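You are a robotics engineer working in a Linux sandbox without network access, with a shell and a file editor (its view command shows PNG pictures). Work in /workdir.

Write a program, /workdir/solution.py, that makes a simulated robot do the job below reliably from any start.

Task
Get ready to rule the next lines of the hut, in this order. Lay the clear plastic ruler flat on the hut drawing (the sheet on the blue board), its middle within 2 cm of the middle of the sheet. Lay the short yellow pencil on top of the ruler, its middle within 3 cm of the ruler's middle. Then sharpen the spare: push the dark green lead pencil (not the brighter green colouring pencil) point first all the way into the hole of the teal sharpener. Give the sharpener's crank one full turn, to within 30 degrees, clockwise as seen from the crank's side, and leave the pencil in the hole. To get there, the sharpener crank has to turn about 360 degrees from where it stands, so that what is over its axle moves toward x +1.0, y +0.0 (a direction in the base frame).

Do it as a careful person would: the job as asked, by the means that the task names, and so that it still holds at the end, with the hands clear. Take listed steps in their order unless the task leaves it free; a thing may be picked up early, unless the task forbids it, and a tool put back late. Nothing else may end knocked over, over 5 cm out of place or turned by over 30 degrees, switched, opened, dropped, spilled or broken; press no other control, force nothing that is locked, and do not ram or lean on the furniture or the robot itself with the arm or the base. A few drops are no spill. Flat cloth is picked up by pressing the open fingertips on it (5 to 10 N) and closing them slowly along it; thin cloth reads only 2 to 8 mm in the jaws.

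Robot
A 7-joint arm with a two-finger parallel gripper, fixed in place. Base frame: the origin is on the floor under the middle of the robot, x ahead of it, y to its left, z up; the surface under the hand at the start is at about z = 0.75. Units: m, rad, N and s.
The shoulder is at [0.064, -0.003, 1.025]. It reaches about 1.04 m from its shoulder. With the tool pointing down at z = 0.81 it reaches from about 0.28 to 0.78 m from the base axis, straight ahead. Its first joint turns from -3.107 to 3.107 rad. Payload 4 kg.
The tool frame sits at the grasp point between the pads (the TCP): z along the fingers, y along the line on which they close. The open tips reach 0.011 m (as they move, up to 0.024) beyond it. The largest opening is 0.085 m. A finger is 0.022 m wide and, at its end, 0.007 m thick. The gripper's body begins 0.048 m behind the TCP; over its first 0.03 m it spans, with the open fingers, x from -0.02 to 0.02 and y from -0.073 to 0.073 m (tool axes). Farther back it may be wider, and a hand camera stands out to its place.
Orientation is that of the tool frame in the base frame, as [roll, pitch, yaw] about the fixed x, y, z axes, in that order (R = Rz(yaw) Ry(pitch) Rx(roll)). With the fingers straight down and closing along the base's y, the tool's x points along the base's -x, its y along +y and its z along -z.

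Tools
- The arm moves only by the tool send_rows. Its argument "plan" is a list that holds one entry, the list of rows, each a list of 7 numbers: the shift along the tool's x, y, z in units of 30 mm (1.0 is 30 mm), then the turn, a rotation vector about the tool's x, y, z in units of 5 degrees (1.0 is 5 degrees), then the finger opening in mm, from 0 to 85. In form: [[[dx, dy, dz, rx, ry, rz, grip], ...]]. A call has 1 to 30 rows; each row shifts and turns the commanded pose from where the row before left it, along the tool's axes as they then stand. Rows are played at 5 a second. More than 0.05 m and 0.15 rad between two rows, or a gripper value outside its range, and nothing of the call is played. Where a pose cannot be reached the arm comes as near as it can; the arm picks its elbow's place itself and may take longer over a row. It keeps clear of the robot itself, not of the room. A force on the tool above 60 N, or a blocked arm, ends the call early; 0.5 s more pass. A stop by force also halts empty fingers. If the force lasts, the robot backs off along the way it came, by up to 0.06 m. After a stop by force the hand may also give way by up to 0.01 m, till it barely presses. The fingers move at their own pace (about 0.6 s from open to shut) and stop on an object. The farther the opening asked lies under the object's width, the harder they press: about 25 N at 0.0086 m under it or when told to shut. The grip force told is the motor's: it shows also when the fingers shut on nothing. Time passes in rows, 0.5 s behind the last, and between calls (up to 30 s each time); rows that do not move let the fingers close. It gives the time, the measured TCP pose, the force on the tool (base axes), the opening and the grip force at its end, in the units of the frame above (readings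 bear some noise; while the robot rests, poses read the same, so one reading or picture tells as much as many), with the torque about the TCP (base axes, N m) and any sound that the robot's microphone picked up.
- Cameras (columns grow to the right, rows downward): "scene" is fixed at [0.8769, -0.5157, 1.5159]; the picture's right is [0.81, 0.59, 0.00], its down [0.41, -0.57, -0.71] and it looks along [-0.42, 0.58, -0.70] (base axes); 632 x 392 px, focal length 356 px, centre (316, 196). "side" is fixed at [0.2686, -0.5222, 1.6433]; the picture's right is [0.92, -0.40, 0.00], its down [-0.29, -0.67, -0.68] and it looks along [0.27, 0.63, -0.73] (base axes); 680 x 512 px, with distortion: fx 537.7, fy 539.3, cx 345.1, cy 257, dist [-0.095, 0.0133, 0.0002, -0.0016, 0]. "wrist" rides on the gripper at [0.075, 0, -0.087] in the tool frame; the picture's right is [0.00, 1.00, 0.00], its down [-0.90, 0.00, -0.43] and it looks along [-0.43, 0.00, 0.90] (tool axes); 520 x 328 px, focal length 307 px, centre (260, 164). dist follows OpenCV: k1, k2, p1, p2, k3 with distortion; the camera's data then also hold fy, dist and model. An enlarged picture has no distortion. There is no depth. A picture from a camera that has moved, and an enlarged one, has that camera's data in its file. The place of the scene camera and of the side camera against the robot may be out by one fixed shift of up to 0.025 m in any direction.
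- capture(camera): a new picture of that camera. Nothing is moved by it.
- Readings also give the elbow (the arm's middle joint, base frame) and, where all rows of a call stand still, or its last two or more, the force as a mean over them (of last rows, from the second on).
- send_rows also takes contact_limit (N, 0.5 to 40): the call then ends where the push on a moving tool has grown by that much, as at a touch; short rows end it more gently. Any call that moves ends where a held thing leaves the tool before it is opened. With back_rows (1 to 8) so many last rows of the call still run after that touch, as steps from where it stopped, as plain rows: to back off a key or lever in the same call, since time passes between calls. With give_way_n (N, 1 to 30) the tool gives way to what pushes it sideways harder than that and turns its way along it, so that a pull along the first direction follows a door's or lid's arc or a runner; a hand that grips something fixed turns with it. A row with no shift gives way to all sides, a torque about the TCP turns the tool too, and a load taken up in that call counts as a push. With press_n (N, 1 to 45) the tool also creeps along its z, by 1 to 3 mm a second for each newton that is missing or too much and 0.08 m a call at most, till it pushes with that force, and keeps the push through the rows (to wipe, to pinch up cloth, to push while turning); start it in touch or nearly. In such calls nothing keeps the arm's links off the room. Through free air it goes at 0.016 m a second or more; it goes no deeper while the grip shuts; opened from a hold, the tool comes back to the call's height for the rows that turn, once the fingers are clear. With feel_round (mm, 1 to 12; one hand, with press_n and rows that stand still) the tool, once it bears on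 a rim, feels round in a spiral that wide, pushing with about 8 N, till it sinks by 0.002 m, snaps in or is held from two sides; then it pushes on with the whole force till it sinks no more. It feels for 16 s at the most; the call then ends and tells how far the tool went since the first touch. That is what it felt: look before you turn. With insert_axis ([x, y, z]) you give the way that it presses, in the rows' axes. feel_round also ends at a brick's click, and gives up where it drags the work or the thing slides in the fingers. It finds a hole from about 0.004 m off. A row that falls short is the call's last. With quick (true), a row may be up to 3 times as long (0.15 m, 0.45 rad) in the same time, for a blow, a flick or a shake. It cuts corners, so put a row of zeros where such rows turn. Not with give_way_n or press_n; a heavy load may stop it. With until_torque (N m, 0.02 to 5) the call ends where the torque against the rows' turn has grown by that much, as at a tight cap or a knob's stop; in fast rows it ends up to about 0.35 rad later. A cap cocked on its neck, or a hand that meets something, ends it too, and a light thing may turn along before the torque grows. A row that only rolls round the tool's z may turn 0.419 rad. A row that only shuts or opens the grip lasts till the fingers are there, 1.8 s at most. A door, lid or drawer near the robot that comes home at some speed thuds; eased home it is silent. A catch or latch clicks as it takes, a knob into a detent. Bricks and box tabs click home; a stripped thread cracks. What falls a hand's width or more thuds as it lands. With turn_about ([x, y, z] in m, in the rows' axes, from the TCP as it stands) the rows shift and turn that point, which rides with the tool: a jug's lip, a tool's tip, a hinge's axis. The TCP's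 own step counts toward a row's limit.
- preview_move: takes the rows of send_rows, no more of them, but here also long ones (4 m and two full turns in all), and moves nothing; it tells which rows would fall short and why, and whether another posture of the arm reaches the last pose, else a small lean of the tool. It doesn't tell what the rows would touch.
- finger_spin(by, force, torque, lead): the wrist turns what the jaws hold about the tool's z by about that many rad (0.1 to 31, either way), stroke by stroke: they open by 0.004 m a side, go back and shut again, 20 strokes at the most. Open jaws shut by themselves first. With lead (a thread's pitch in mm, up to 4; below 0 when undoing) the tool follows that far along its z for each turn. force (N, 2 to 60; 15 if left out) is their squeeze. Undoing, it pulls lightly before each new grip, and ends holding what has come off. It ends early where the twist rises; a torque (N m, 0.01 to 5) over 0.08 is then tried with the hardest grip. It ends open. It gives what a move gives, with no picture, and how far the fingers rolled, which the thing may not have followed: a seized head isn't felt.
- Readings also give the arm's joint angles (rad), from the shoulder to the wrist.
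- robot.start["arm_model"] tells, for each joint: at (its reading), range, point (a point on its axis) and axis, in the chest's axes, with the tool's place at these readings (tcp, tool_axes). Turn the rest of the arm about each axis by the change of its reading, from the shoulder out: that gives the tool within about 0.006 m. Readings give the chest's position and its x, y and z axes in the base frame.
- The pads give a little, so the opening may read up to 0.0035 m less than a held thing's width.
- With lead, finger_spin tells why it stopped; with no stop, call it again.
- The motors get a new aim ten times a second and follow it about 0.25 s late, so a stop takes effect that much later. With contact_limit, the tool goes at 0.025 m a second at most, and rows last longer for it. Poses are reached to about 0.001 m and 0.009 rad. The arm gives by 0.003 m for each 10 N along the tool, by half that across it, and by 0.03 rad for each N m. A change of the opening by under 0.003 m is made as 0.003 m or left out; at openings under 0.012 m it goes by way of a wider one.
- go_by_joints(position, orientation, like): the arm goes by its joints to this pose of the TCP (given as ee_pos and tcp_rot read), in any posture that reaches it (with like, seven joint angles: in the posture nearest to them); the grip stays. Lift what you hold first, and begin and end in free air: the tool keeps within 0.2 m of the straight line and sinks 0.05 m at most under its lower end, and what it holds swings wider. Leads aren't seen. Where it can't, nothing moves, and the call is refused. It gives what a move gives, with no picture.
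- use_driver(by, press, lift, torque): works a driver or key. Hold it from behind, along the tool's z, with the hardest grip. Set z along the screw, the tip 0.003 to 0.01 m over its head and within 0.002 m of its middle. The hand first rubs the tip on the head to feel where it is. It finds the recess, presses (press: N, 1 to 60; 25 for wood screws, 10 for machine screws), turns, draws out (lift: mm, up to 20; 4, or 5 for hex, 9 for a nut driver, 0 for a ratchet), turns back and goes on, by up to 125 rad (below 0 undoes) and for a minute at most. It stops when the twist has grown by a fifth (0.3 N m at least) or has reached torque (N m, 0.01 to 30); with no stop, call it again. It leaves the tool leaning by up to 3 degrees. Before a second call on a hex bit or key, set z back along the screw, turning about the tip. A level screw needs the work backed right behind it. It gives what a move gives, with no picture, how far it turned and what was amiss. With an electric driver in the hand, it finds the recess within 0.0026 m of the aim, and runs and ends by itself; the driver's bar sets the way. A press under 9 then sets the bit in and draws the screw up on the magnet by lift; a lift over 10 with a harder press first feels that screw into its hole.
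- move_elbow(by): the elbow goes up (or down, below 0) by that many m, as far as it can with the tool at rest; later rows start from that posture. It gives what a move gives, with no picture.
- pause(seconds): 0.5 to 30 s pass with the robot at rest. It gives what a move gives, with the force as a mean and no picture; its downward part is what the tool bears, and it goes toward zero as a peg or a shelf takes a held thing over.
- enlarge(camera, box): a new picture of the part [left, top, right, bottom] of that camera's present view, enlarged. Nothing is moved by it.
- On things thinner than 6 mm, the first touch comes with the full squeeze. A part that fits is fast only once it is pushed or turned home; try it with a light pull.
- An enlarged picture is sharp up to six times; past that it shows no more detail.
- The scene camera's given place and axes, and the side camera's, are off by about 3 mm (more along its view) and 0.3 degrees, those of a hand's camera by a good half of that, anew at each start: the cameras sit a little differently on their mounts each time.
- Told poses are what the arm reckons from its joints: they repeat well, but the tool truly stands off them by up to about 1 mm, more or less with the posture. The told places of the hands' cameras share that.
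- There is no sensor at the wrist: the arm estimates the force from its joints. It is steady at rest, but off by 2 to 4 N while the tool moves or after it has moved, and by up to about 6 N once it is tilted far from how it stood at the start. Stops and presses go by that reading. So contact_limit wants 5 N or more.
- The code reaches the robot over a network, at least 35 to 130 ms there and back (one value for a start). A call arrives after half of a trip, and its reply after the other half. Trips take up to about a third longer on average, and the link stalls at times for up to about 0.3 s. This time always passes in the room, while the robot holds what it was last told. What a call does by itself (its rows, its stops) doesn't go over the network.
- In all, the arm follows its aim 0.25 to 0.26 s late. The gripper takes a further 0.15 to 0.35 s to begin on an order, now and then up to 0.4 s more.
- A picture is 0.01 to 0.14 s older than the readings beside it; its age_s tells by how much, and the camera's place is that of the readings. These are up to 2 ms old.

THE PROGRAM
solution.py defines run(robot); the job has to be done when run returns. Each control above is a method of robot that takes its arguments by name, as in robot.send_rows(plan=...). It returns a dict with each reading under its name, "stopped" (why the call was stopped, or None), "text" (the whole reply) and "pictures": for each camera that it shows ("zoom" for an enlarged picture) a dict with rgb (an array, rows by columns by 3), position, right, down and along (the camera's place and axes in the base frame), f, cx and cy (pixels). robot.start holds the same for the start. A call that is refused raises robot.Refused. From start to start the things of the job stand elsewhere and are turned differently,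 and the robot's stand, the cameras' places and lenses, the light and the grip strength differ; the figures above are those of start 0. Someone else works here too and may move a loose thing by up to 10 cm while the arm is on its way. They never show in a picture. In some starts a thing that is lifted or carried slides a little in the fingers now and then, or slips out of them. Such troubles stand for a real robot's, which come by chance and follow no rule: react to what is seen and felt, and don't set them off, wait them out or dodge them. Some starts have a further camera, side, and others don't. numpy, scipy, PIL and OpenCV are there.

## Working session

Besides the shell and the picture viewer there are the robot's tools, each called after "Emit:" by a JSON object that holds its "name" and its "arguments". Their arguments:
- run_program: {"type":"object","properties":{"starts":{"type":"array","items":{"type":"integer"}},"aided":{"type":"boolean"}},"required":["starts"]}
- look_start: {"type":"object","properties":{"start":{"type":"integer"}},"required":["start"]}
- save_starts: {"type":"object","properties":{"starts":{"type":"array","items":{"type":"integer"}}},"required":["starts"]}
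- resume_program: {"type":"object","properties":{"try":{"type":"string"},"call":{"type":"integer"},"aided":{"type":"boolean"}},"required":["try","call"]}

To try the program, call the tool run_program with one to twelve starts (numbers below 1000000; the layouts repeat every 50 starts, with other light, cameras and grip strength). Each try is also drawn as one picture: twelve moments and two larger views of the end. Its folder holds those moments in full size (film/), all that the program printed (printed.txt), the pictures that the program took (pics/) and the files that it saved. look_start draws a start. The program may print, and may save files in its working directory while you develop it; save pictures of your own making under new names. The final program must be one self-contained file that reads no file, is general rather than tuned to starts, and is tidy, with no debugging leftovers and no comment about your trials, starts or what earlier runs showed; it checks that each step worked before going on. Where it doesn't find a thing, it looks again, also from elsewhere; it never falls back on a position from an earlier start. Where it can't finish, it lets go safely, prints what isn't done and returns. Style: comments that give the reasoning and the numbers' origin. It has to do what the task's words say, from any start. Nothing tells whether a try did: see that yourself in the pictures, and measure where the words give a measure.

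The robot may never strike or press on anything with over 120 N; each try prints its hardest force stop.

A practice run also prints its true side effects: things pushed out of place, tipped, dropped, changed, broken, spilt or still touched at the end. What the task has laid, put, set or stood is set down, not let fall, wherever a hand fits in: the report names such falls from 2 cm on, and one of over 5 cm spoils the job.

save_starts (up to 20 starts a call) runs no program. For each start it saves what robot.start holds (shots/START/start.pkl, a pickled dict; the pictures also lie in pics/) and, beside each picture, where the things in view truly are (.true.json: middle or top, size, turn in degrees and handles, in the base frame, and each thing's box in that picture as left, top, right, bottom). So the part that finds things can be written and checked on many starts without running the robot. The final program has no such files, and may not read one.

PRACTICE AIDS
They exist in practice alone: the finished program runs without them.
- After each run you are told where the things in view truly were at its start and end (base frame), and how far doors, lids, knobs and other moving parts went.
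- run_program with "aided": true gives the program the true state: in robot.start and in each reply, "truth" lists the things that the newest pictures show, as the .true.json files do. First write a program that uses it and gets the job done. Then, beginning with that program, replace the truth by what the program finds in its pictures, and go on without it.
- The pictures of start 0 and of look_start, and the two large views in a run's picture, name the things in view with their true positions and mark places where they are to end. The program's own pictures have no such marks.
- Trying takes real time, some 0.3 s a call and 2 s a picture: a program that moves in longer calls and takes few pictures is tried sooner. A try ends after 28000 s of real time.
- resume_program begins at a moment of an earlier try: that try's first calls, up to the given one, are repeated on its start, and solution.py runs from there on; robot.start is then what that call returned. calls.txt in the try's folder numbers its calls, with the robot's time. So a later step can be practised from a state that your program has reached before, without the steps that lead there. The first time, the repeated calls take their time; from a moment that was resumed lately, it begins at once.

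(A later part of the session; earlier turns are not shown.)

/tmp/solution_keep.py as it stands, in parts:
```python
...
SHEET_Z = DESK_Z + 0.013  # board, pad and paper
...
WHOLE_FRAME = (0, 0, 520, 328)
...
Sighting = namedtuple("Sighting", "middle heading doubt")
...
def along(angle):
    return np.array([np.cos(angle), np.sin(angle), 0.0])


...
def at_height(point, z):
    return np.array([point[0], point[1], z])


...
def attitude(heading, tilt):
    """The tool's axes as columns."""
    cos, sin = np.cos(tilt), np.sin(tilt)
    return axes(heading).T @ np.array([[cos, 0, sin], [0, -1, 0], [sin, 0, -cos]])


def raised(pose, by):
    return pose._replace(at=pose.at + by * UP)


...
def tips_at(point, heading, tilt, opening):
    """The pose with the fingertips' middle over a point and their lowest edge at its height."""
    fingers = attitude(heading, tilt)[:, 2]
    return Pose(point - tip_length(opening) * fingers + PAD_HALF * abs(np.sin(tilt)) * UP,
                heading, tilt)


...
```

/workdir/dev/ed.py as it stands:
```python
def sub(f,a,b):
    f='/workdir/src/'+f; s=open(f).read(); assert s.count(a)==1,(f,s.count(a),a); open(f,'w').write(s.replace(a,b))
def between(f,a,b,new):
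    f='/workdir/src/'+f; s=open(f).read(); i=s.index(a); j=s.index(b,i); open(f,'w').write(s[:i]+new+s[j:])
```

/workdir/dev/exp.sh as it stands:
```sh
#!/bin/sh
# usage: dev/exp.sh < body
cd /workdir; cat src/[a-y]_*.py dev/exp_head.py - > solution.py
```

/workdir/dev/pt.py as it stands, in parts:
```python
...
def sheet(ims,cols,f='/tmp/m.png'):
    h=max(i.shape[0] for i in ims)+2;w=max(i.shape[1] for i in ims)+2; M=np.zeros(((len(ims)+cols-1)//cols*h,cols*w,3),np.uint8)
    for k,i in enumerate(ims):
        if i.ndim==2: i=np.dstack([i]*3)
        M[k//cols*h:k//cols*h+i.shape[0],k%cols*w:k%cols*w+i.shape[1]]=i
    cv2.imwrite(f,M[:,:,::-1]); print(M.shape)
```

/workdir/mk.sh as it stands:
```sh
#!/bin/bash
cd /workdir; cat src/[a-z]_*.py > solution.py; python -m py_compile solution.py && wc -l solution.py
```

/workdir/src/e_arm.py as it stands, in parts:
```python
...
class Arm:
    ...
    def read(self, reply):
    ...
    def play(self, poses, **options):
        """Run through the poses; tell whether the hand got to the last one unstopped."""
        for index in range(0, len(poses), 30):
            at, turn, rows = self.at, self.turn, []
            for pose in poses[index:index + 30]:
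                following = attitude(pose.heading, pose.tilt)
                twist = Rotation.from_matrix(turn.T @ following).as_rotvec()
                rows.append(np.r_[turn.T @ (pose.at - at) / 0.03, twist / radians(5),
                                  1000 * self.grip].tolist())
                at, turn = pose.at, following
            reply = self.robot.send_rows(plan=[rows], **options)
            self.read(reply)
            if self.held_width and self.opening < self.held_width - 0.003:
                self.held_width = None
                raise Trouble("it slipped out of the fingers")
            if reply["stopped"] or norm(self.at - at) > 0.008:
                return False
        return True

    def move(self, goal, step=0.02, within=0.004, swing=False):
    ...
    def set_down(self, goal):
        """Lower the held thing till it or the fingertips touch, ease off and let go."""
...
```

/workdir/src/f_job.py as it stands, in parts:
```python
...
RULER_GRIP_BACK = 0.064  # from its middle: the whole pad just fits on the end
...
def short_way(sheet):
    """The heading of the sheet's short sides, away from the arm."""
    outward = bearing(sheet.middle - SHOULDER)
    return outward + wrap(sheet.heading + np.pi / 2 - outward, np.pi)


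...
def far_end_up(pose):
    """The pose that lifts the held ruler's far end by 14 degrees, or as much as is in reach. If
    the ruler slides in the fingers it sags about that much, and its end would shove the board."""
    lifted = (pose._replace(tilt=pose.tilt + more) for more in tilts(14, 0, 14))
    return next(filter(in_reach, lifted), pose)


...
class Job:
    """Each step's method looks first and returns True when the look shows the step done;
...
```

Emit:
{"name": "run_program", "arguments": {"starts": [501,485]}}

```text
start 501: the program ran to its end; ended at 291 s after 169 calls; force stops 0; side effects: none; picture: runs/061_start501/film.png
truly, at the start (base frame, m): clear ruler middle [0.265, 0.161, 0.751], turned 0.0 degrees; green writing pad top [0.61, 0.548, 0.763], turned -90.0 degrees; short yellow pencil middle [0.481, 0.532, 0.754], turned -90.0 degrees; green soft lead pencil middle [0.421, -0.016, 0.754], turned 83.0 degrees; hole of the pencil sharpener top [0.6, -0.146, 0.824], turned -90.0 degrees; sharpener crank middle [0.6, -0.197, 0.8], turned to 0.0 degrees (shut 0.0, open 360.0)
truly, at the end (base frame, m): clear ruler middle [0.604, 0.548, 0.764], turned -1.0 degrees; green writing pad top [0.61, 0.548, 0.763], turned -90.0 degrees; short yellow pencil middle [0.599, 0.554, 0.768], turned -179.0 degrees; green soft lead pencil middle [0.6, -0.071, 0.821], turned -89.0 degrees; hole of the pencil sharpener top [0.6, -0.146, 0.824], turned -90.0 degrees; sharpener crank middle [0.598, -0.197, 0.8], turned to 364.7 degrees (shut 0.0, open 360.0); long set square middle [0.549, -0.016, 0.751], turned -86.0 degrees; shavings drawer middle [0.6, -0.136, 0.768], slid to 0.0 (shut 0.0, open 0.05); even-sided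 set square middle [0.633, 0.114, 0.751], turned -86.0 degrees; green wax crayon middle [0.783, -0.036, 0.759], turned 0.0 degrees; red wax crayon middle [0.783, 0.01, 0.759], turned -2.0 degrees; yellow wax crayon middle [0.787, -0.013, 0.759], turned 2.0 degrees; brown wax crayon middle [0.783, -0.082, 0.759], turned 2.0 degrees; blue wax crayon middle [0.787, -0.059, 0.759], turned -2.0 degrees; orange crayon tray middle [0.785, -0.05, 0.757], turned -90.0 degrees; pink wax crayon middle [0.787, -0.105, 0.759], turned 0.0 degrees
truly, parts that move: sharpener crank turns from 0 (shut) to 360 (open) degrees: 0 at the start, 0 to 364.8 on the way, 364.7 at the end; lamp shade turns from -50 (shut) to 50 (open) degrees: -0 at the start, -0 to -0 on the way, -0 at the end; shavings drawer slides from 0 (shut) to 50 (open) mm: 0 at the start, 0 to 0 on the way, 0 at the end; ink pad lid turns from 0 (shut) to 170 (open) degrees: 170 at the start, 170 to 170 on the way, 170 at the end
Done. The ruler lies 3 mm from the sheet's middle and the yellow pencil 5 mm from the ruler's; the green pencil is all the way in and the crank has turned 363 degrees.

start 485: the program ran to its end; ended at 278 s after 167 calls; force stops 0; side effects: none; picture: runs/061_start485/film.png
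truly, at the start (base frame, m): clear ruler middle [0.356, 0.226, 0.751], turned 0.0 degrees; green writing pad top [0.61, 0.498, 0.763], turned -90.0 degrees; short yellow pencil middle [0.463, 0.472, 0.754], turned -90.0 degrees; green soft lead pencil middle [0.492, 0.111, 0.754], turned 68.0 degrees; hole of the pencil sharpener top [0.6, -0.196, 0.824], turned -90.0 degrees; sharpener crank middle [0.6, -0.247, 0.8], turned to 0.0 degrees (shut 0.0, open 360.0)
truly, at the end (base frame, m): clear ruler middle [0.605, 0.497, 0.764], turned -1.0 degrees; green writing pad top [0.61, 0.498, 0.763], turned -90.0 degrees; short yellow pencil middle [0.611, 0.493, 0.768], turned -1.0 degrees; green soft lead pencil middle [0.6, -0.121, 0.821], turned -89.0 degrees; hole of the pencil sharpener top [0.6, -0.196, 0.824], turned -90.0 degrees; sharpener crank middle [0.599, -0.247, 0.8], turned to 361.8 degrees (shut 0.0, open 360.0); long set square middle [0.549, -0.066, 0.751], turned -86.0 degrees; shavings drawer middle [0.6, -0.186, 0.768], slid to 0.0 (shut 0.0, open 0.05); even-sided set square middle [0.633, 0.064, 0.751], turned -86.0 degrees; green wax crayon middle [0.783, -0.086, 0.759], turned 0.0 degrees; red wax crayon middle [0.783, -0.04, 0.759], turned -2.0 degrees; yellow wax crayon middle [0.787, -0.063, 0.759], turned 2.0 degrees; blue wax crayon middle [0.787, -0.109, 0.759], turned -2.0 degrees; brown wax crayon middle [0.783, -0.132, 0.759], turned 2.0 degrees; orange crayon tray middle [0.785, -0.1, 0.757], turned -90.0 degrees; pink wax crayon middle [0.787, -0.155, 0.759], turned 0.0 degrees
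truly, parts that move: sharpener crank turns from 0 (shut) to 360 (open) degrees: 0 at the start, -0.3 to 361.8 on the way, 361.8 at the end; ink pad lid turns from 0 (shut) to 170 (open) degrees: 170 at the start, 170 to 170 on the way, 170 at the end; shavings drawer slides from 0 (shut) to 50 (open) mm: 0 at the start, 0 to 0 on the way, 0 at the end; lamp shade turns from -50 (shut) to 50 (open) degrees: -0 at the start, -0 to -0 on the way, -0 at the end
Done. The ruler lies 2 mm from the sheet's middle and the yellow pencil 1 mm from the ruler's; the green pencil is all the way in and the crank has turned 363 degrees.
```

```bash
cd /workdir && python br.py runs/061*; grep -n "carry_ruler" -A22 runs/061_start501/log.txt | cut -c1-170
```

```text
061_start485 survey sh measure sh ru slide ru carry STOP49:row 6: the held thing left the too !!49:it slipped out of the fingers ru carry STOP62:row 6: the held thing left the too !!62:it slipped out of the fingers ru carry ru sh ye take ye out=None@116 gr take out=-48 turn turn ru sh ye out=-49
061_start501 survey sh measure sh ru slide ru carry ru sh ye take STOP77:row 21: the held thing left the to !!77:it slipped out of the fingers ye take STOP95:row 2: the held thing left the too !!95:it slipped out of the fingers ye out=None@103 gr take !!114:it slipped out of the fingers out=None@119 gr take out=-49 turn turn ru sh ye out=-49
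56:* carry_ruler
57-  43 74s send 8 [0.1661 0.2589 0.8291] F [ 0 -1  3] w 44.2 q [ 1.6  0.3  0.3  2.4 -0.   0.4 -1.1] 
58-  44 75s send 3 [0.1664 0.2587 0.7886] F [0 1 0] w 44.2 q [ 1.5  0.5  0.3  2.4 -0.1  0.2 -1.1] 
59-  45 pic
60-= low ruler score (np.float32(4.614484), array([0.2183, 0.2618, 0.751 ]), np.float64(0.07853981633974305))
61-= confirm True
62-  46 78s send 10 conta=5 [0.1667 0.2586 0.7683] F [1 0 1] w 44.2 q [ 1.4  0.5  0.2  2.4 -0.1  0.1 -1.1] 
63-= feel -0.4
64-  47 79s send 1 [0.1667 0.2584 0.7683] F [1 0 1] w 27.5 q [ 1.4  0.5  0.2  2.4 -0.1  0.1 -1.1] 
65-  48 81s send 6 [0.1662 0.2582 0.808 ] F [ 0 -1  0] w 27.5 q [ 1.5  0.4  0.3  2.4 -0.1  0.3 -1.1] 
66-  49 84s send 4 [0.1665 0.2585 0.8081] F [ 0  1 -1] w 27.5 q [ 1.7  0.4  0.1  2.5  1.   0.3 -2.4] 
67-  50 89s send 19 [0.4391 0.551  0.8097] F [ 0  0 -1] w 27.5 q [ 1.   1.  -0.2  1.2  0.6  0.9 -1.4] 
68-  51 90s send 4 [0.5382 0.5518 0.8079] F [-1  1  0] w 27.5 q [ 0.9  1.1 -0.2  0.9  0.5  1.  -1.2] 
69-  52 92s send 5 [0.5395 0.5526 0.7961] F [1 0 0] w 27.5 q [ 0.8  1.3 -0.3  0.4  0.4  1.4 -1. ] 
70-  53 93s send 1 [0.5392 0.5523 0.7951] F [1 0 1] w 27.5 q [ 0.8  1.3 -0.3  0.5  0.4  1.4 -1. ] 
71-  54 94s send 7 conta=5 [0.5389 0.5526 0.7894] F [1 0 2] w 27.5 q [ 0.8  1.3 -0.3  0.5  0.4  1.3 -1. ] stopped in row 6: the force on the tool changed by as much a
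72-  55 96s send 4 conta=5 [0.5389 0.5525 0.7892] F [2 1 2] w 27.5 q [ 0.8  1.3 -0.3  0.5  0.4  1.4 -1. ] stopped in row 4: the force on the tool changed by as much a
73-= feel 1.9
74-  56 97s send 1 [0.5387 0.5523 0.7913] F [1 1 0] w 27.5 q [ 0.8  1.3 -0.3  0.5  0.4  1.4 -1. ] 
75-  57 98s send 1 [0.5387 0.5524 0.7913] F [1 1 0] w 35.5 q [ 0.8  1.3 -0.3  0.5  0.4  1.4 -1. ] 
76-  58 99s send 4 [0.5386 0.5524 0.8165] F [-1 -1  0] w 35.5 q [ 0.8  1.3 -0.3  0.4  0.4  1.4 -1. ] 
77-* lay_ruler
78-  59 101s send 5 [0.4598 0.4609 0.8372] F [ 0 -1  0] w 85.1 q [ 0.7  0.9 -0.3  1.2  0.4  1.  -1.1] 
```

View /workdir/runs/061_start501/film.png

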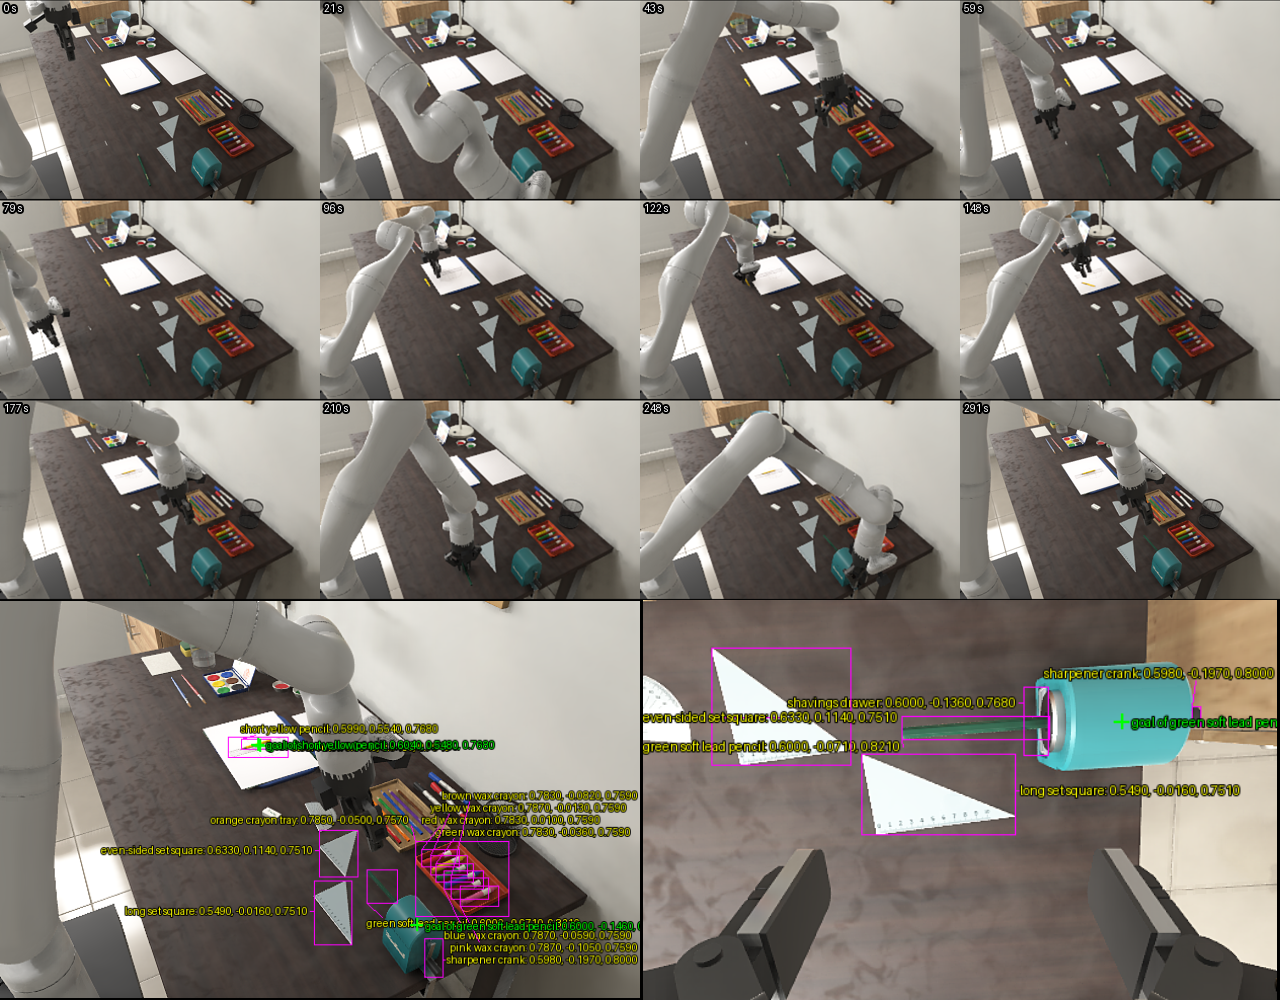

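```bash
cd /workdir && cat dev/exp_head.py; grep -n "= find sheet" runs/058_start501/log.txt | head -2; grep -n "carry_ruler" -A14 runs/058_start501/log.txt | head -18| cut -c1-150; dev/exp.sh <<'E'
def run(robot):
    job=Job(robot); arm=job.arm; arm.grip=0.0; arm.held_width=arm.opening
    def rep(tag):
        o=robot.enlarge(camera='wrist',box=list(WHOLE_FRAME))
        for t in o['truth']:
            if 'clear ruler' in t['name'] or 'writing pad' in t['name']: print(tag,round(np.degrees(arm.pose.tilt),1),arm.at.round(3),t['name'][:8],t.get('centre',t.get('top')),t.get('yaw'),t.get('tilt'))
    job.sheet=Sighting(np.array([0.605,0.55,SHEET_Z]),radians(90),0)
    lay=tips_at(job.sheet.middle-RULER_GRIP_BACK*along(0),0,arm.pose.tilt,0.028)
    rep('lifted')
    arm.move(far_end_up(arm.pose)); rep('tilted')
    over = lay._replace(at=at_height(lay.at, arm.at[2]))
    entry = over._replace(at=over.at - 0.1 * along(0))
    arm.move(far_end_up(entry), 0.025, within=0.01, swing=True); rep('entry')
    arm.move(far_end_up(over), 0.025); rep('over')
    arm.set_down(lay); rep('down')
E
```

```text
def truth(job):
    r=job.arm.robot.capture(camera='wrist'); T={}
    for t in r['truth']:
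        for k,n in (('sheet','hut'),('ruler','clear ruler'),('yellow','short yel')):
            if n in t['name']: T[k]=t
    return T
def show(job,tag):
    arm=job.arm; T=truth(job)
    print(tag,'z',round(arm.at[2]*1000,1),'w',round(arm.opening*1000,1),*[f"{k[0]}{t['centre']} {t.get('yaw',t.get('top_z'))} {t.get('tilt','')}" for k,t in T.items()])
    return T
def sight(t): return Sighting(np.array(t['centre']),radians(t.get('yaw',90)),0)
28:= find sheet [0.6048 0.5533 0.763 ] 90.3 doubt 0.18
85:= find sheet [0.7793 0.5817 0.763 ] 93.3 doubt 0.22
56:* carry_ruler
57-  43 73s send 8 [0.1649 0.2582 0.8281] F [ 2  0 -1] w 44.2 q [ 1.6  0.3  0.3  2.4 -0.   0.4 -1.1] 
58-  44 74s send 2 [0.1642 0.2573 0.789 ] F [ 0 -1  3] w 44.2 q [ 1.5  0.5  0.3  2.4 -0.1  0.2 -1.1] 
59-  45 74s send 1 [0.1648 0.2585 0.788 ] F [0 0 2] w 44.2 q [ 1.5  0.5  0.3  2.4 -0.1  0.2 -1.1] 
60-  46 pic
61-= low ruler score (np.float32(4.8020043), array([0.2169, 0.2611, 0.751 ]), np.float64(0.08726646259971457))
62-= confirm True
63-  47 77s send 10 conta=5 [0.1653 0.2587 0.7696] F [ 2 -1  1] w 44.2 q [ 1.5  0.5  0.2  2.4 -0.1  0.1 -1.1] 
64-= feel 1.0
65-  48 79s send 1 [0.1653 0.2586 0.7696] F [ 2 -1  1] w 27.5 q [ 1.5  0.5  0.2  2.4 -0.1  0.1 -1.1] 
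66-  49 81s send 6 [0.1651 0.2583 0.8095] F [ 0  0 -2] w 27.5 q [ 1.5  0.4  0.3  2.4 -0.1  0.3 -1.1] 
67-  50 85s send 17 [0.4386 0.5518 0.8072] F [-1 -1 -2] w 27.5 q [ 1.1  1.   0.2  0.9 -0.1  1.1 -0.9] 
68-  51 87s send 4 [0.5394 0.5532 0.8118] F [ 0  0 -1] w 27.5 q [ 0.9  1.2  0.2  0.5 -0.1  1.4 -0.8] 
69-  52 88s send 3 [0.5375 0.5536 0.7946] F [-1 -1  1] w 27.5 q [ 0.9  1.3  0.2  0.5 -0.1  1.3 -0.8] 
70-  53 89s send 1 [0.5383 0.5529 0.7949] F [-1 -1  1] w 27.5 q [ 0.9  1.3  0.2  0.5 -0.1  1.3 -0.8] 
```

Emit:
{"name": "resume_program", "arguments": {"try": "058_start501", "call": 48, "aided": true}}

```text
start 501: the program crashed; ended at 82 s after 5 calls; force stops 0; side effects: ruler is still touched; picture: runs/062_start501/film.png
truly, at the start (base frame, m): clear ruler middle [0.265, 0.161, 0.751], turned 0.0 degrees; green writing pad top [0.61, 0.548, 0.763], turned -90.0 degrees; short yellow pencil middle [0.481, 0.532, 0.754], turned -90.0 degrees; green soft lead pencil middle [0.421, -0.016, 0.754], turned 83.0 degrees; hole of the pencil sharpener top [0.6, -0.146, 0.824], turned -90.0 degrees; sharpener crank middle [0.6, -0.197, 0.8], turned to 0.0 degrees (shut 0.0, open 360.0)
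truly, at the end (base frame, m): clear ruler middle [0.252, 0.3, 0.753], turned 2.0 degrees; green writing pad top [0.61, 0.548, 0.763], turned -90.0 degrees; short yellow pencil middle [0.481, 0.532, 0.754], turned -90.0 degrees; green soft lead pencil middle [0.421, -0.016, 0.754], turned 83.0 degrees; hole of the pencil sharpener top [0.6, -0.146, 0.824], turned -90.0 degrees; sharpener crank middle [0.6, -0.197, 0.8], turned to 0.0 degrees (shut 0.0, open 360.0); white eraser middle [0.53, 0.295, 0.756], turned -65.0 degrees; protractor middle [0.636, 0.247, 0.751], turned -98.0 degrees
truly, parts that move: sharpener crank turns from 0 (shut) to 360 (open) degrees: 0 at the start, 0 to 0 on the way, 0 at the end
lifted 6.0 [0.165 0.258 0.77 ] clear ru [0.232, 0.263, 0.751] 5.0 0
lifted 6.0 [0.165 0.258 0.77 ] green wr [0.61, 0.548, 0.763] -90.0 None
tilted 11.8 [0.166 0.258 0.77 ] clear ru [0.234, 0.263, 0.757] 4.0 6
tilted 11.8 [0.166 0.258 0.77 ] green wr [0.61, 0.548, 0.763] -90.0 None
Traceback (most recent call last):
  File "solution.py", line 1444, in run
    arm.move(far_end_up(entry), 0.025, within=0.01, swing=True); rep('entry')
    ~~~~~~~~^^^^^^^^^^^^^^^^^^^^^^^^^^^^^^^^^^^^^^^^^^^^^^^^^^^
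  File "solution.py", line 707, in move
    self.play(self.path(goal, step, swing))
    ~~~~~~~~~^^^^^^^^^^^^^^^^^^^^^^^^^^^^^^
  File "solution.py", line 695, in play
    reply = self.robot.send_rows(plan=[rows], **options)
Refused: row 1 steps farther than a row can; nothing moved
```

```bash
cd /workdir && tail -6 runs/062_start501/calls.txt | cut -c1-600
```

```text
47 77.0 s send_rows
48 79.0 s send_rows
49 79.2 s enlarge
50 80.3 s send_rows
51 80.4 s enlarge
52 82.3 s send_rows
```

```bash
cd /workdir && cat >> dev/exp_head.py <<'E'
class Loud:
    def __init__(s,r): s.r=r; s.start=r.start; s.Refused=r.Refused
    def __getattr__(s,n):
        def call(**k):
            o=getattr(s.r,n)(**k)
            if n=='send_rows':
                R=Rotation.from_euler('xyz',o['tcp_rot']).as_matrix()
                print('  ',len(k['plan'][0]),np.round(o['ee_pos'],3),'side',round(np.degrees(np.arcsin(R[2,1])),1),'q',np.round(o['joint angles'],2),(o['stopped'] or '')[:150],[(x,str(o[x])[:150]) for x in o if 'reach' in x])
            return o
        return call
E
cat > /tmp/body.py <<'E'
def run(robot):
    robot=Loud(robot)
    job=Job(robot); arm=job.arm; arm.grip=0.0; arm.held_width=arm.opening
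    def rep(tag):
        o=robot.enlarge(camera='wrist',box=list(WHOLE_FRAME))
        for t in o['truth']:
            if 'clear ruler' in t['name']: print(tag,round(np.degrees(arm.pose.tilt),1),arm.at.round(3),t['name'][:8],t.get('centre',t.get('top')),t.get('yaw'),t.get('tilt'))
    job.sheet=Sighting(np.array([0.605,0.55,SHEET_Z]),radians(90),0)
    lay=tips_at(job.sheet.middle-RULER_GRIP_BACK*along(0),0,arm.pose.tilt,0.028)
    RISE
    rep('lifted')
    arm.move(far_end_up(arm.pose)); rep('tilted')
    over = lay._replace(at=at_height(lay.at, arm.at[2]))
    entry = over._replace(at=over.at - 0.1 * along(0))
    arm.move(far_end_up(entry), 0.025, within=0.01, swing=True); rep('entry')
    arm.move(far_end_up(over), 0.025); rep('over')
    arm.set_down(lay); rep('down')
E
sed 's/RISE/pass/' /tmp/body.py | dev/exp.sh
```

```text
(no output)
```

Emit:
{"name": "resume_program", "arguments": {"try": "058_start501", "call": 48, "aided": true}}

```text
start 501: the program crashed; ended at 82 s after 5 calls; force stops 0; side effects: ruler is still touched; picture: runs/063_start501/film.png
truly, at the start (base frame, m): clear ruler middle [0.265, 0.161, 0.751], turned 0.0 degrees; green writing pad top [0.61, 0.548, 0.763], turned -90.0 degrees; short yellow pencil middle [0.481, 0.532, 0.754], turned -90.0 degrees; green soft lead pencil middle [0.421, -0.016, 0.754], turned 83.0 degrees; hole of the pencil sharpener top [0.6, -0.146, 0.824], turned -90.0 degrees; sharpener crank middle [0.6, -0.197, 0.8], turned to 0.0 degrees (shut 0.0, open 360.0)
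truly, at the end (base frame, m): clear ruler middle [0.252, 0.298, 0.753], turned 2.0 degrees; green writing pad top [0.61, 0.548, 0.763], turned -90.0 degrees; short yellow pencil middle [0.481, 0.532, 0.754], turned -90.0 degrees; green soft lead pencil middle [0.421, -0.016, 0.754], turned 83.0 degrees; hole of the pencil sharpener top [0.6, -0.146, 0.824], turned -90.0 degrees; sharpener crank middle [0.6, -0.197, 0.8], turned to 0.0 degrees (shut 0.0, open 360.0); white eraser middle [0.53, 0.295, 0.756], turned -65.0 degrees; protractor middle [0.636, 0.247, 0.751], turned -98.0 degrees
truly, parts that move: sharpener crank turns from 0 (shut) to 360 (open) degrees: 0 at the start, 0 to 0 on the way, 0 at the end
lifted 6.0 [0.165 0.258 0.77 ] clear ru [0.232, 0.263, 0.751] 5.0 0
   2 [0.166 0.259 0.77 ] side -0.2 q [ 1.69  0.56  0.39  2.49 -0.13  0.06 -1.15]  []
tilted 11.9 [0.166 0.259 0.77 ] clear ru [0.234, 0.264, 0.757] 4.0 6
   18 [0.185 0.299 0.768] side 9.8 q [ 1.64  0.66  0.41  2.16 -0.14  0.49 -1.13] stopped in row 7: the arm was blocked (hand on something outside); the commanded pose is now the measured one []
Traceback (most recent call last):
  File "solution.py", line 1456, in run
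    arm.move(far_end_up(entry), 0.025, within=0.01, swing=True); rep('entry')
    ~~~~~~~~^^^^^^^^^^^^^^^^^^^^^^^^^^^^^^^^^^^^^^^^^^^^^^^^^^^
  File "solution.py", line 707, in move
    self.play(self.path(goal, step, swing))
    ~~~~~~~~~^^^^^^^^^^^^^^^^^^^^^^^^^^^^^^
  File "solution.py", line 695, in play
    reply = self.robot.send_rows(plan=[rows], **options)
  File "solution.py", line 1436, in call
    o=getattr(s.r,n)(**k)
Refused: row 1 steps farther than a row can; nothing moved
```

```bash
cd /workdir && python - <<'E'
exec(open('dev/ed.py').read())
sub('e_arm.py','''                following = attitude(pose.heading, pose.tilt)
                twist = Rotation.from_matrix(turn.T @ following).as_rotvec()
''','''                twist = Rotation.from_matrix(turn.T @ attitude(pose.heading, pose.tilt)).as_rotvec()
                twist /= max(1, norm(twist) / 0.145)  # a hand pushed askew needs several rows
''')
sub('e_arm.py','''                at, turn = pose.at, following
''','''                at, turn = pose.at, turn @ Rotation.from_rotvec(twist).as_matrix()
''')
E
awk 'length>100' src/[a-y]*.py; sed 's/RISE/arm.rise(0.04,0.007)/' /tmp/body.py | dev/exp.sh
```

```text
(no output)
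```

Emit:
{"name": "resume_program", "arguments": {"try": "058_start501", "call": 48, "aided": true}}

```text
start 501: the program ran to its end; ended at 99 s after 16 calls; force stops 0; side effects: none; picture: runs/064_start501/film.png
truly, at the start (base frame, m): clear ruler middle [0.265, 0.161, 0.751], turned 0.0 degrees; green writing pad top [0.61, 0.548, 0.763], turned -90.0 degrees; short yellow pencil middle [0.481, 0.532, 0.754], turned -90.0 degrees; green soft lead pencil middle [0.421, -0.016, 0.754], turned 83.0 degrees; hole of the pencil sharpener top [0.6, -0.146, 0.824], turned -90.0 degrees; sharpener crank middle [0.6, -0.197, 0.8], turned to 0.0 degrees (shut 0.0, open 360.0)
truly, at the end (base frame, m): clear ruler middle [0.605, 0.55, 0.764], turned 0.0 degrees; green writing pad top [0.61, 0.548, 0.763], turned -90.0 degrees; short yellow pencil middle [0.481, 0.532, 0.754], turned -90.0 degrees; green soft lead pencil middle [0.421, -0.016, 0.754], turned 83.0 degrees; hole of the pencil sharpener top [0.6, -0.146, 0.824], turned -90.0 degrees; sharpener crank middle [0.6, -0.197, 0.8], turned to 0.0 degrees (shut 0.0, open 360.0); drawing of the hut middle [0.606, 0.55, 0.763], its own corners [[0.711, 0.401, 0.763], [0.711, 0.698, 0.763], [0.501, 0.699, 0.763], [0.501, 0.402, 0.763]], 100% lying open; green writing pad middle [0.61, 0.548, 0.761], turned 93.0 degrees; blue lap board middle [0.618, 0.549, 0.755], turned 91.0 degrees; white eraser middle [0.53, 0.295, 0.756], turned -65.0 degrees; protractor middle [0.636, 0.247, 0.751], turned -98.0 degrees; blank sheet of paper middle [0.865, 0.52, 0.75], its own corners [[0.756, 0.666, 0.75], [0.764, 0.369, 0.75], [0.974, 0.374, 0.75], [0.966, 0.671, 0.75]], 100% lying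 open; dish of green paint middle [0.84, 0.765, 0.759], turned -90.0 degrees; dish of red paint middle [0.8, 0.825, 0.759], turned -90.0 degrees; art brush middle [0.555, 0.95, 0.755], turned -88.0 degrees; art brush middle [0.515, 0.95, 0.755], turned -91.0 degrees
truly, parts that move: sharpener crank turns from 0 (shut) to 360 (open) degrees: 0 at the start, 0 to 0 on the way, 0 at the end
   6 [0.165 0.258 0.809] side 0.0 q [ 1.53  0.4   0.31  2.42 -0.07  0.3  -1.09]  []
lifted 6.0 [0.165 0.258 0.809] clear ru [0.232, 0.263, 0.79] 5.0 0
   4 [0.166 0.258 0.81 ] side 0.2 q [ 1.65  0.43  0.11  2.47  0.98  0.36 -2.41]  []
tilted 19.7 [0.166 0.258 0.81 ] clear ru [0.236, 0.263, 0.803] 5.0 10
   19 [0.437 0.552 0.811] side -0.4 q [ 1.03  0.97 -0.16  1.16  0.58  0.93 -1.44]  []
entry 20.5 [0.437 0.552 0.811] clear ru [0.508, 0.551, 0.806] 0.0 11
   5 [0.538 0.55  0.808] side 0.0 q [ 0.89  1.11 -0.22  0.86  0.56  1.05 -1.22]  []
over 19.5 [0.538 0.55  0.808] clear ru [0.609, 0.548, 0.801] 0.0 10
   4 [0.539 0.55  0.797] side 0.2 q [ 0.82  1.27 -0.34  0.48  0.42  1.36 -1.  ]  []
   1 [0.538 0.549 0.795] side -0.1 q [ 0.82  1.26 -0.34  0.52  0.42  1.33 -1.  ]  []
   7 [0.539 0.551 0.789] side -0.0 q [ 0.82  1.27 -0.33  0.5   0.42  1.33 -1.  ] stopped in row 6: the force on the tool changed by as much as was asked; the commanded pose now lies on the row's line, as far along as the tool got []
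   4 [0.539 0.551 0.79 ] side -0.3 q [ 0.82  1.27 -0.33  0.51  0.41  1.33 -1.  ] stopped in row 4: the force on the tool changed by as much as was asked; the commanded pose now lies on the row's line, as far along as the tool got []
   1 [0.538 0.55  0.791] side 0.2 q [ 0.82  1.28 -0.34  0.47  0.41  1.36 -0.99]  []
   1 [0.539 0.55  0.792] side 0.2 q [ 0.82  1.28 -0.34  0.46  0.41  1.37 -0.98]  []
   4 [0.539 0.551 0.817] side 0.2 q [ 0.83  1.26 -0.33  0.42  0.4   1.42 -0.97]  []
down 5.5 [0.539 0.551 0.817] clear ru [0.605, 0.55, 0.764] 0.0 0
```

```bash
cd /workdir && sed 's/RISE/pass/; s/robot=Loud(robot)/pass/' /tmp/body.py | dev/exp.sh
```

```text
(no output)
```

Emit:
{"name": "resume_program", "arguments": {"try": "058_start501", "call": 49, "aided": true}}

```text
start 501: the program ran to its end; ended at 99 s after 14 calls; force stops 0; side effects: none; picture: runs/065_start501/film.png
truly, at the start (base frame, m): clear ruler middle [0.265, 0.161, 0.751], turned 0.0 degrees; green writing pad top [0.61, 0.548, 0.763], turned -90.0 degrees; short yellow pencil middle [0.481, 0.532, 0.754], turned -90.0 degrees; green soft lead pencil middle [0.421, -0.016, 0.754], turned 83.0 degrees; hole of the pencil sharpener top [0.6, -0.146, 0.824], turned -90.0 degrees; sharpener crank middle [0.6, -0.197, 0.8], turned to 0.0 degrees (shut 0.0, open 360.0)
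truly, at the end (base frame, m): clear ruler middle [0.605, 0.549, 0.764], turned 0.0 degrees; green writing pad top [0.61, 0.548, 0.763], turned -90.0 degrees; short yellow pencil middle [0.481, 0.532, 0.754], turned -90.0 degrees; green soft lead pencil middle [0.421, -0.016, 0.754], turned 83.0 degrees; hole of the pencil sharpener top [0.6, -0.146, 0.824], turned -90.0 degrees; sharpener crank middle [0.6, -0.197, 0.8], turned to 0.0 degrees (shut 0.0, open 360.0); drawing of the hut middle [0.606, 0.55, 0.763], its own corners [[0.711, 0.401, 0.763], [0.711, 0.698, 0.763], [0.501, 0.699, 0.763], [0.501, 0.402, 0.763]], 100% lying open; green writing pad middle [0.61, 0.548, 0.761], turned 93.0 degrees; blue lap board middle [0.618, 0.549, 0.755], turned 91.0 degrees; white eraser middle [0.53, 0.295, 0.756], turned -65.0 degrees; protractor middle [0.636, 0.247, 0.751], turned -98.0 degrees; blank sheet of paper middle [0.865, 0.52, 0.75], its own corners [[0.756, 0.666, 0.75], [0.764, 0.369, 0.75], [0.974, 0.374, 0.75], [0.966, 0.671, 0.75]], 100% lying open; dish of green paint middle [0.84, 0.765, 0.759], turned -90.0 degrees; dish of red paint middle [0.8, 0.825, 0.759], turned -90.0 degrees; art brush middle [0.555, 0.95, 0.755], turned -88.0 degrees; art brush middle [0.515, 0.95, 0.755], turned -91.0 degrees
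truly, parts that move: sharpener crank turns from 0 (shut) to 360 (open) degrees: 0 at the start, 0 to 0 on the way, 0 at the end
lifted 6.0 [0.165 0.258 0.81 ] clear ru [0.232, 0.263, 0.79] 5.0 0
tilted 19.5 [0.165 0.259 0.81 ] clear ru [0.234, 0.264, 0.806] 4.0 14
entry 20.4 [0.438 0.549 0.811] clear ru [0.508, 0.549, 0.808] 0.0 14
over 20.2 [0.539 0.55  0.811] clear ru [0.609, 0.549, 0.808] -1.0 14
down 6.2 [0.538 0.55  0.817] clear ru [0.605, 0.549, 0.764] 0.0 0
```

```bash
cd /workdir && python - <<'E'
exec(open('dev/ed.py').read())
between('f_job.py','''        over = lay._replace(at=at_height(lay.at, arm.at[2]))
        # It comes in''','''        arm.set_down(lay)
        self.last["ruler"]''','''        # It comes in over the sheet's long edge: should it fall, its end then still sticks out
        # beside the paper, on all but the last 4 cm, and can be taken again.
        inward = along(short_way(self.sheet))
        entry = lay._replace(at=at_height(lay.at - 0.1 * inward, arm.at[2]))
        if (entry.at - arm.at) @ inward > 0:
            arm.move(far_end_up(entry), 0.025, within=0.01, swing=True)
        arm.move(far_end_up(raised(lay, 0.018)), 0.025)
''')
E
./mk.sh; grep -n "def carry_ruler" -A26 src/f_job.py; awk 'length>100' src/[a-y]*.py
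```

```text
1487 solution.py
393:    def carry_ruler(self, ruler, take, lay, slack):
394-        """Slack: how much too early the fingers may meet something on their way down."""
395-        arm = self.arm
396-        arm.grip = RULER_OPENING
397-        self.fly(raised(take, 0.06))
398-        arm.move(raised(take, 0.02), within=0.001)
399-        self.confirm(ruler, sides_show(arm.picture(WHOLE_FRAME), ruler))
400-        if arm.feel(take, 0) > slack:
401-            raise Trouble("the fingers do not get down beside the ruler")
402-        arm.grasp(2 * RULER_HALF[1])
403-        arm.rise(0.04, 0.007)  # clear of the board and of what lies about
404-        arm.move(far_end_up(arm.pose))
405-        # It comes in over the sheet's long edge: should it fall, its end then still sticks out
406-        # beside the paper, on all but the last 4 cm, and can be taken again.
407-        inward = along(short_way(self.sheet))
408-        entry = lay._replace(at=at_height(lay.at - 0.1 * inward, arm.at[2]))
409-        if (entry.at - arm.at) @ inward > 0:
410-            arm.move(far_end_up(entry), 0.025, within=0.01, swing=True)
411-        arm.move(far_end_up(raised(lay, 0.018)), 0.025)
412-        arm.set_down(lay)
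413-        self.last["ruler"] = self.sheet.middle
414-
415-    # ------------------------------------------------------------------------ pencils
416-
417-    def front_end(self, paint, least, z):
418-        """In level tool axes, where the paint of the pencil between the fingers ends ahead."""
419-        hand = Sighting(self.arm.at, self.arm.pose.heading, 0)
```

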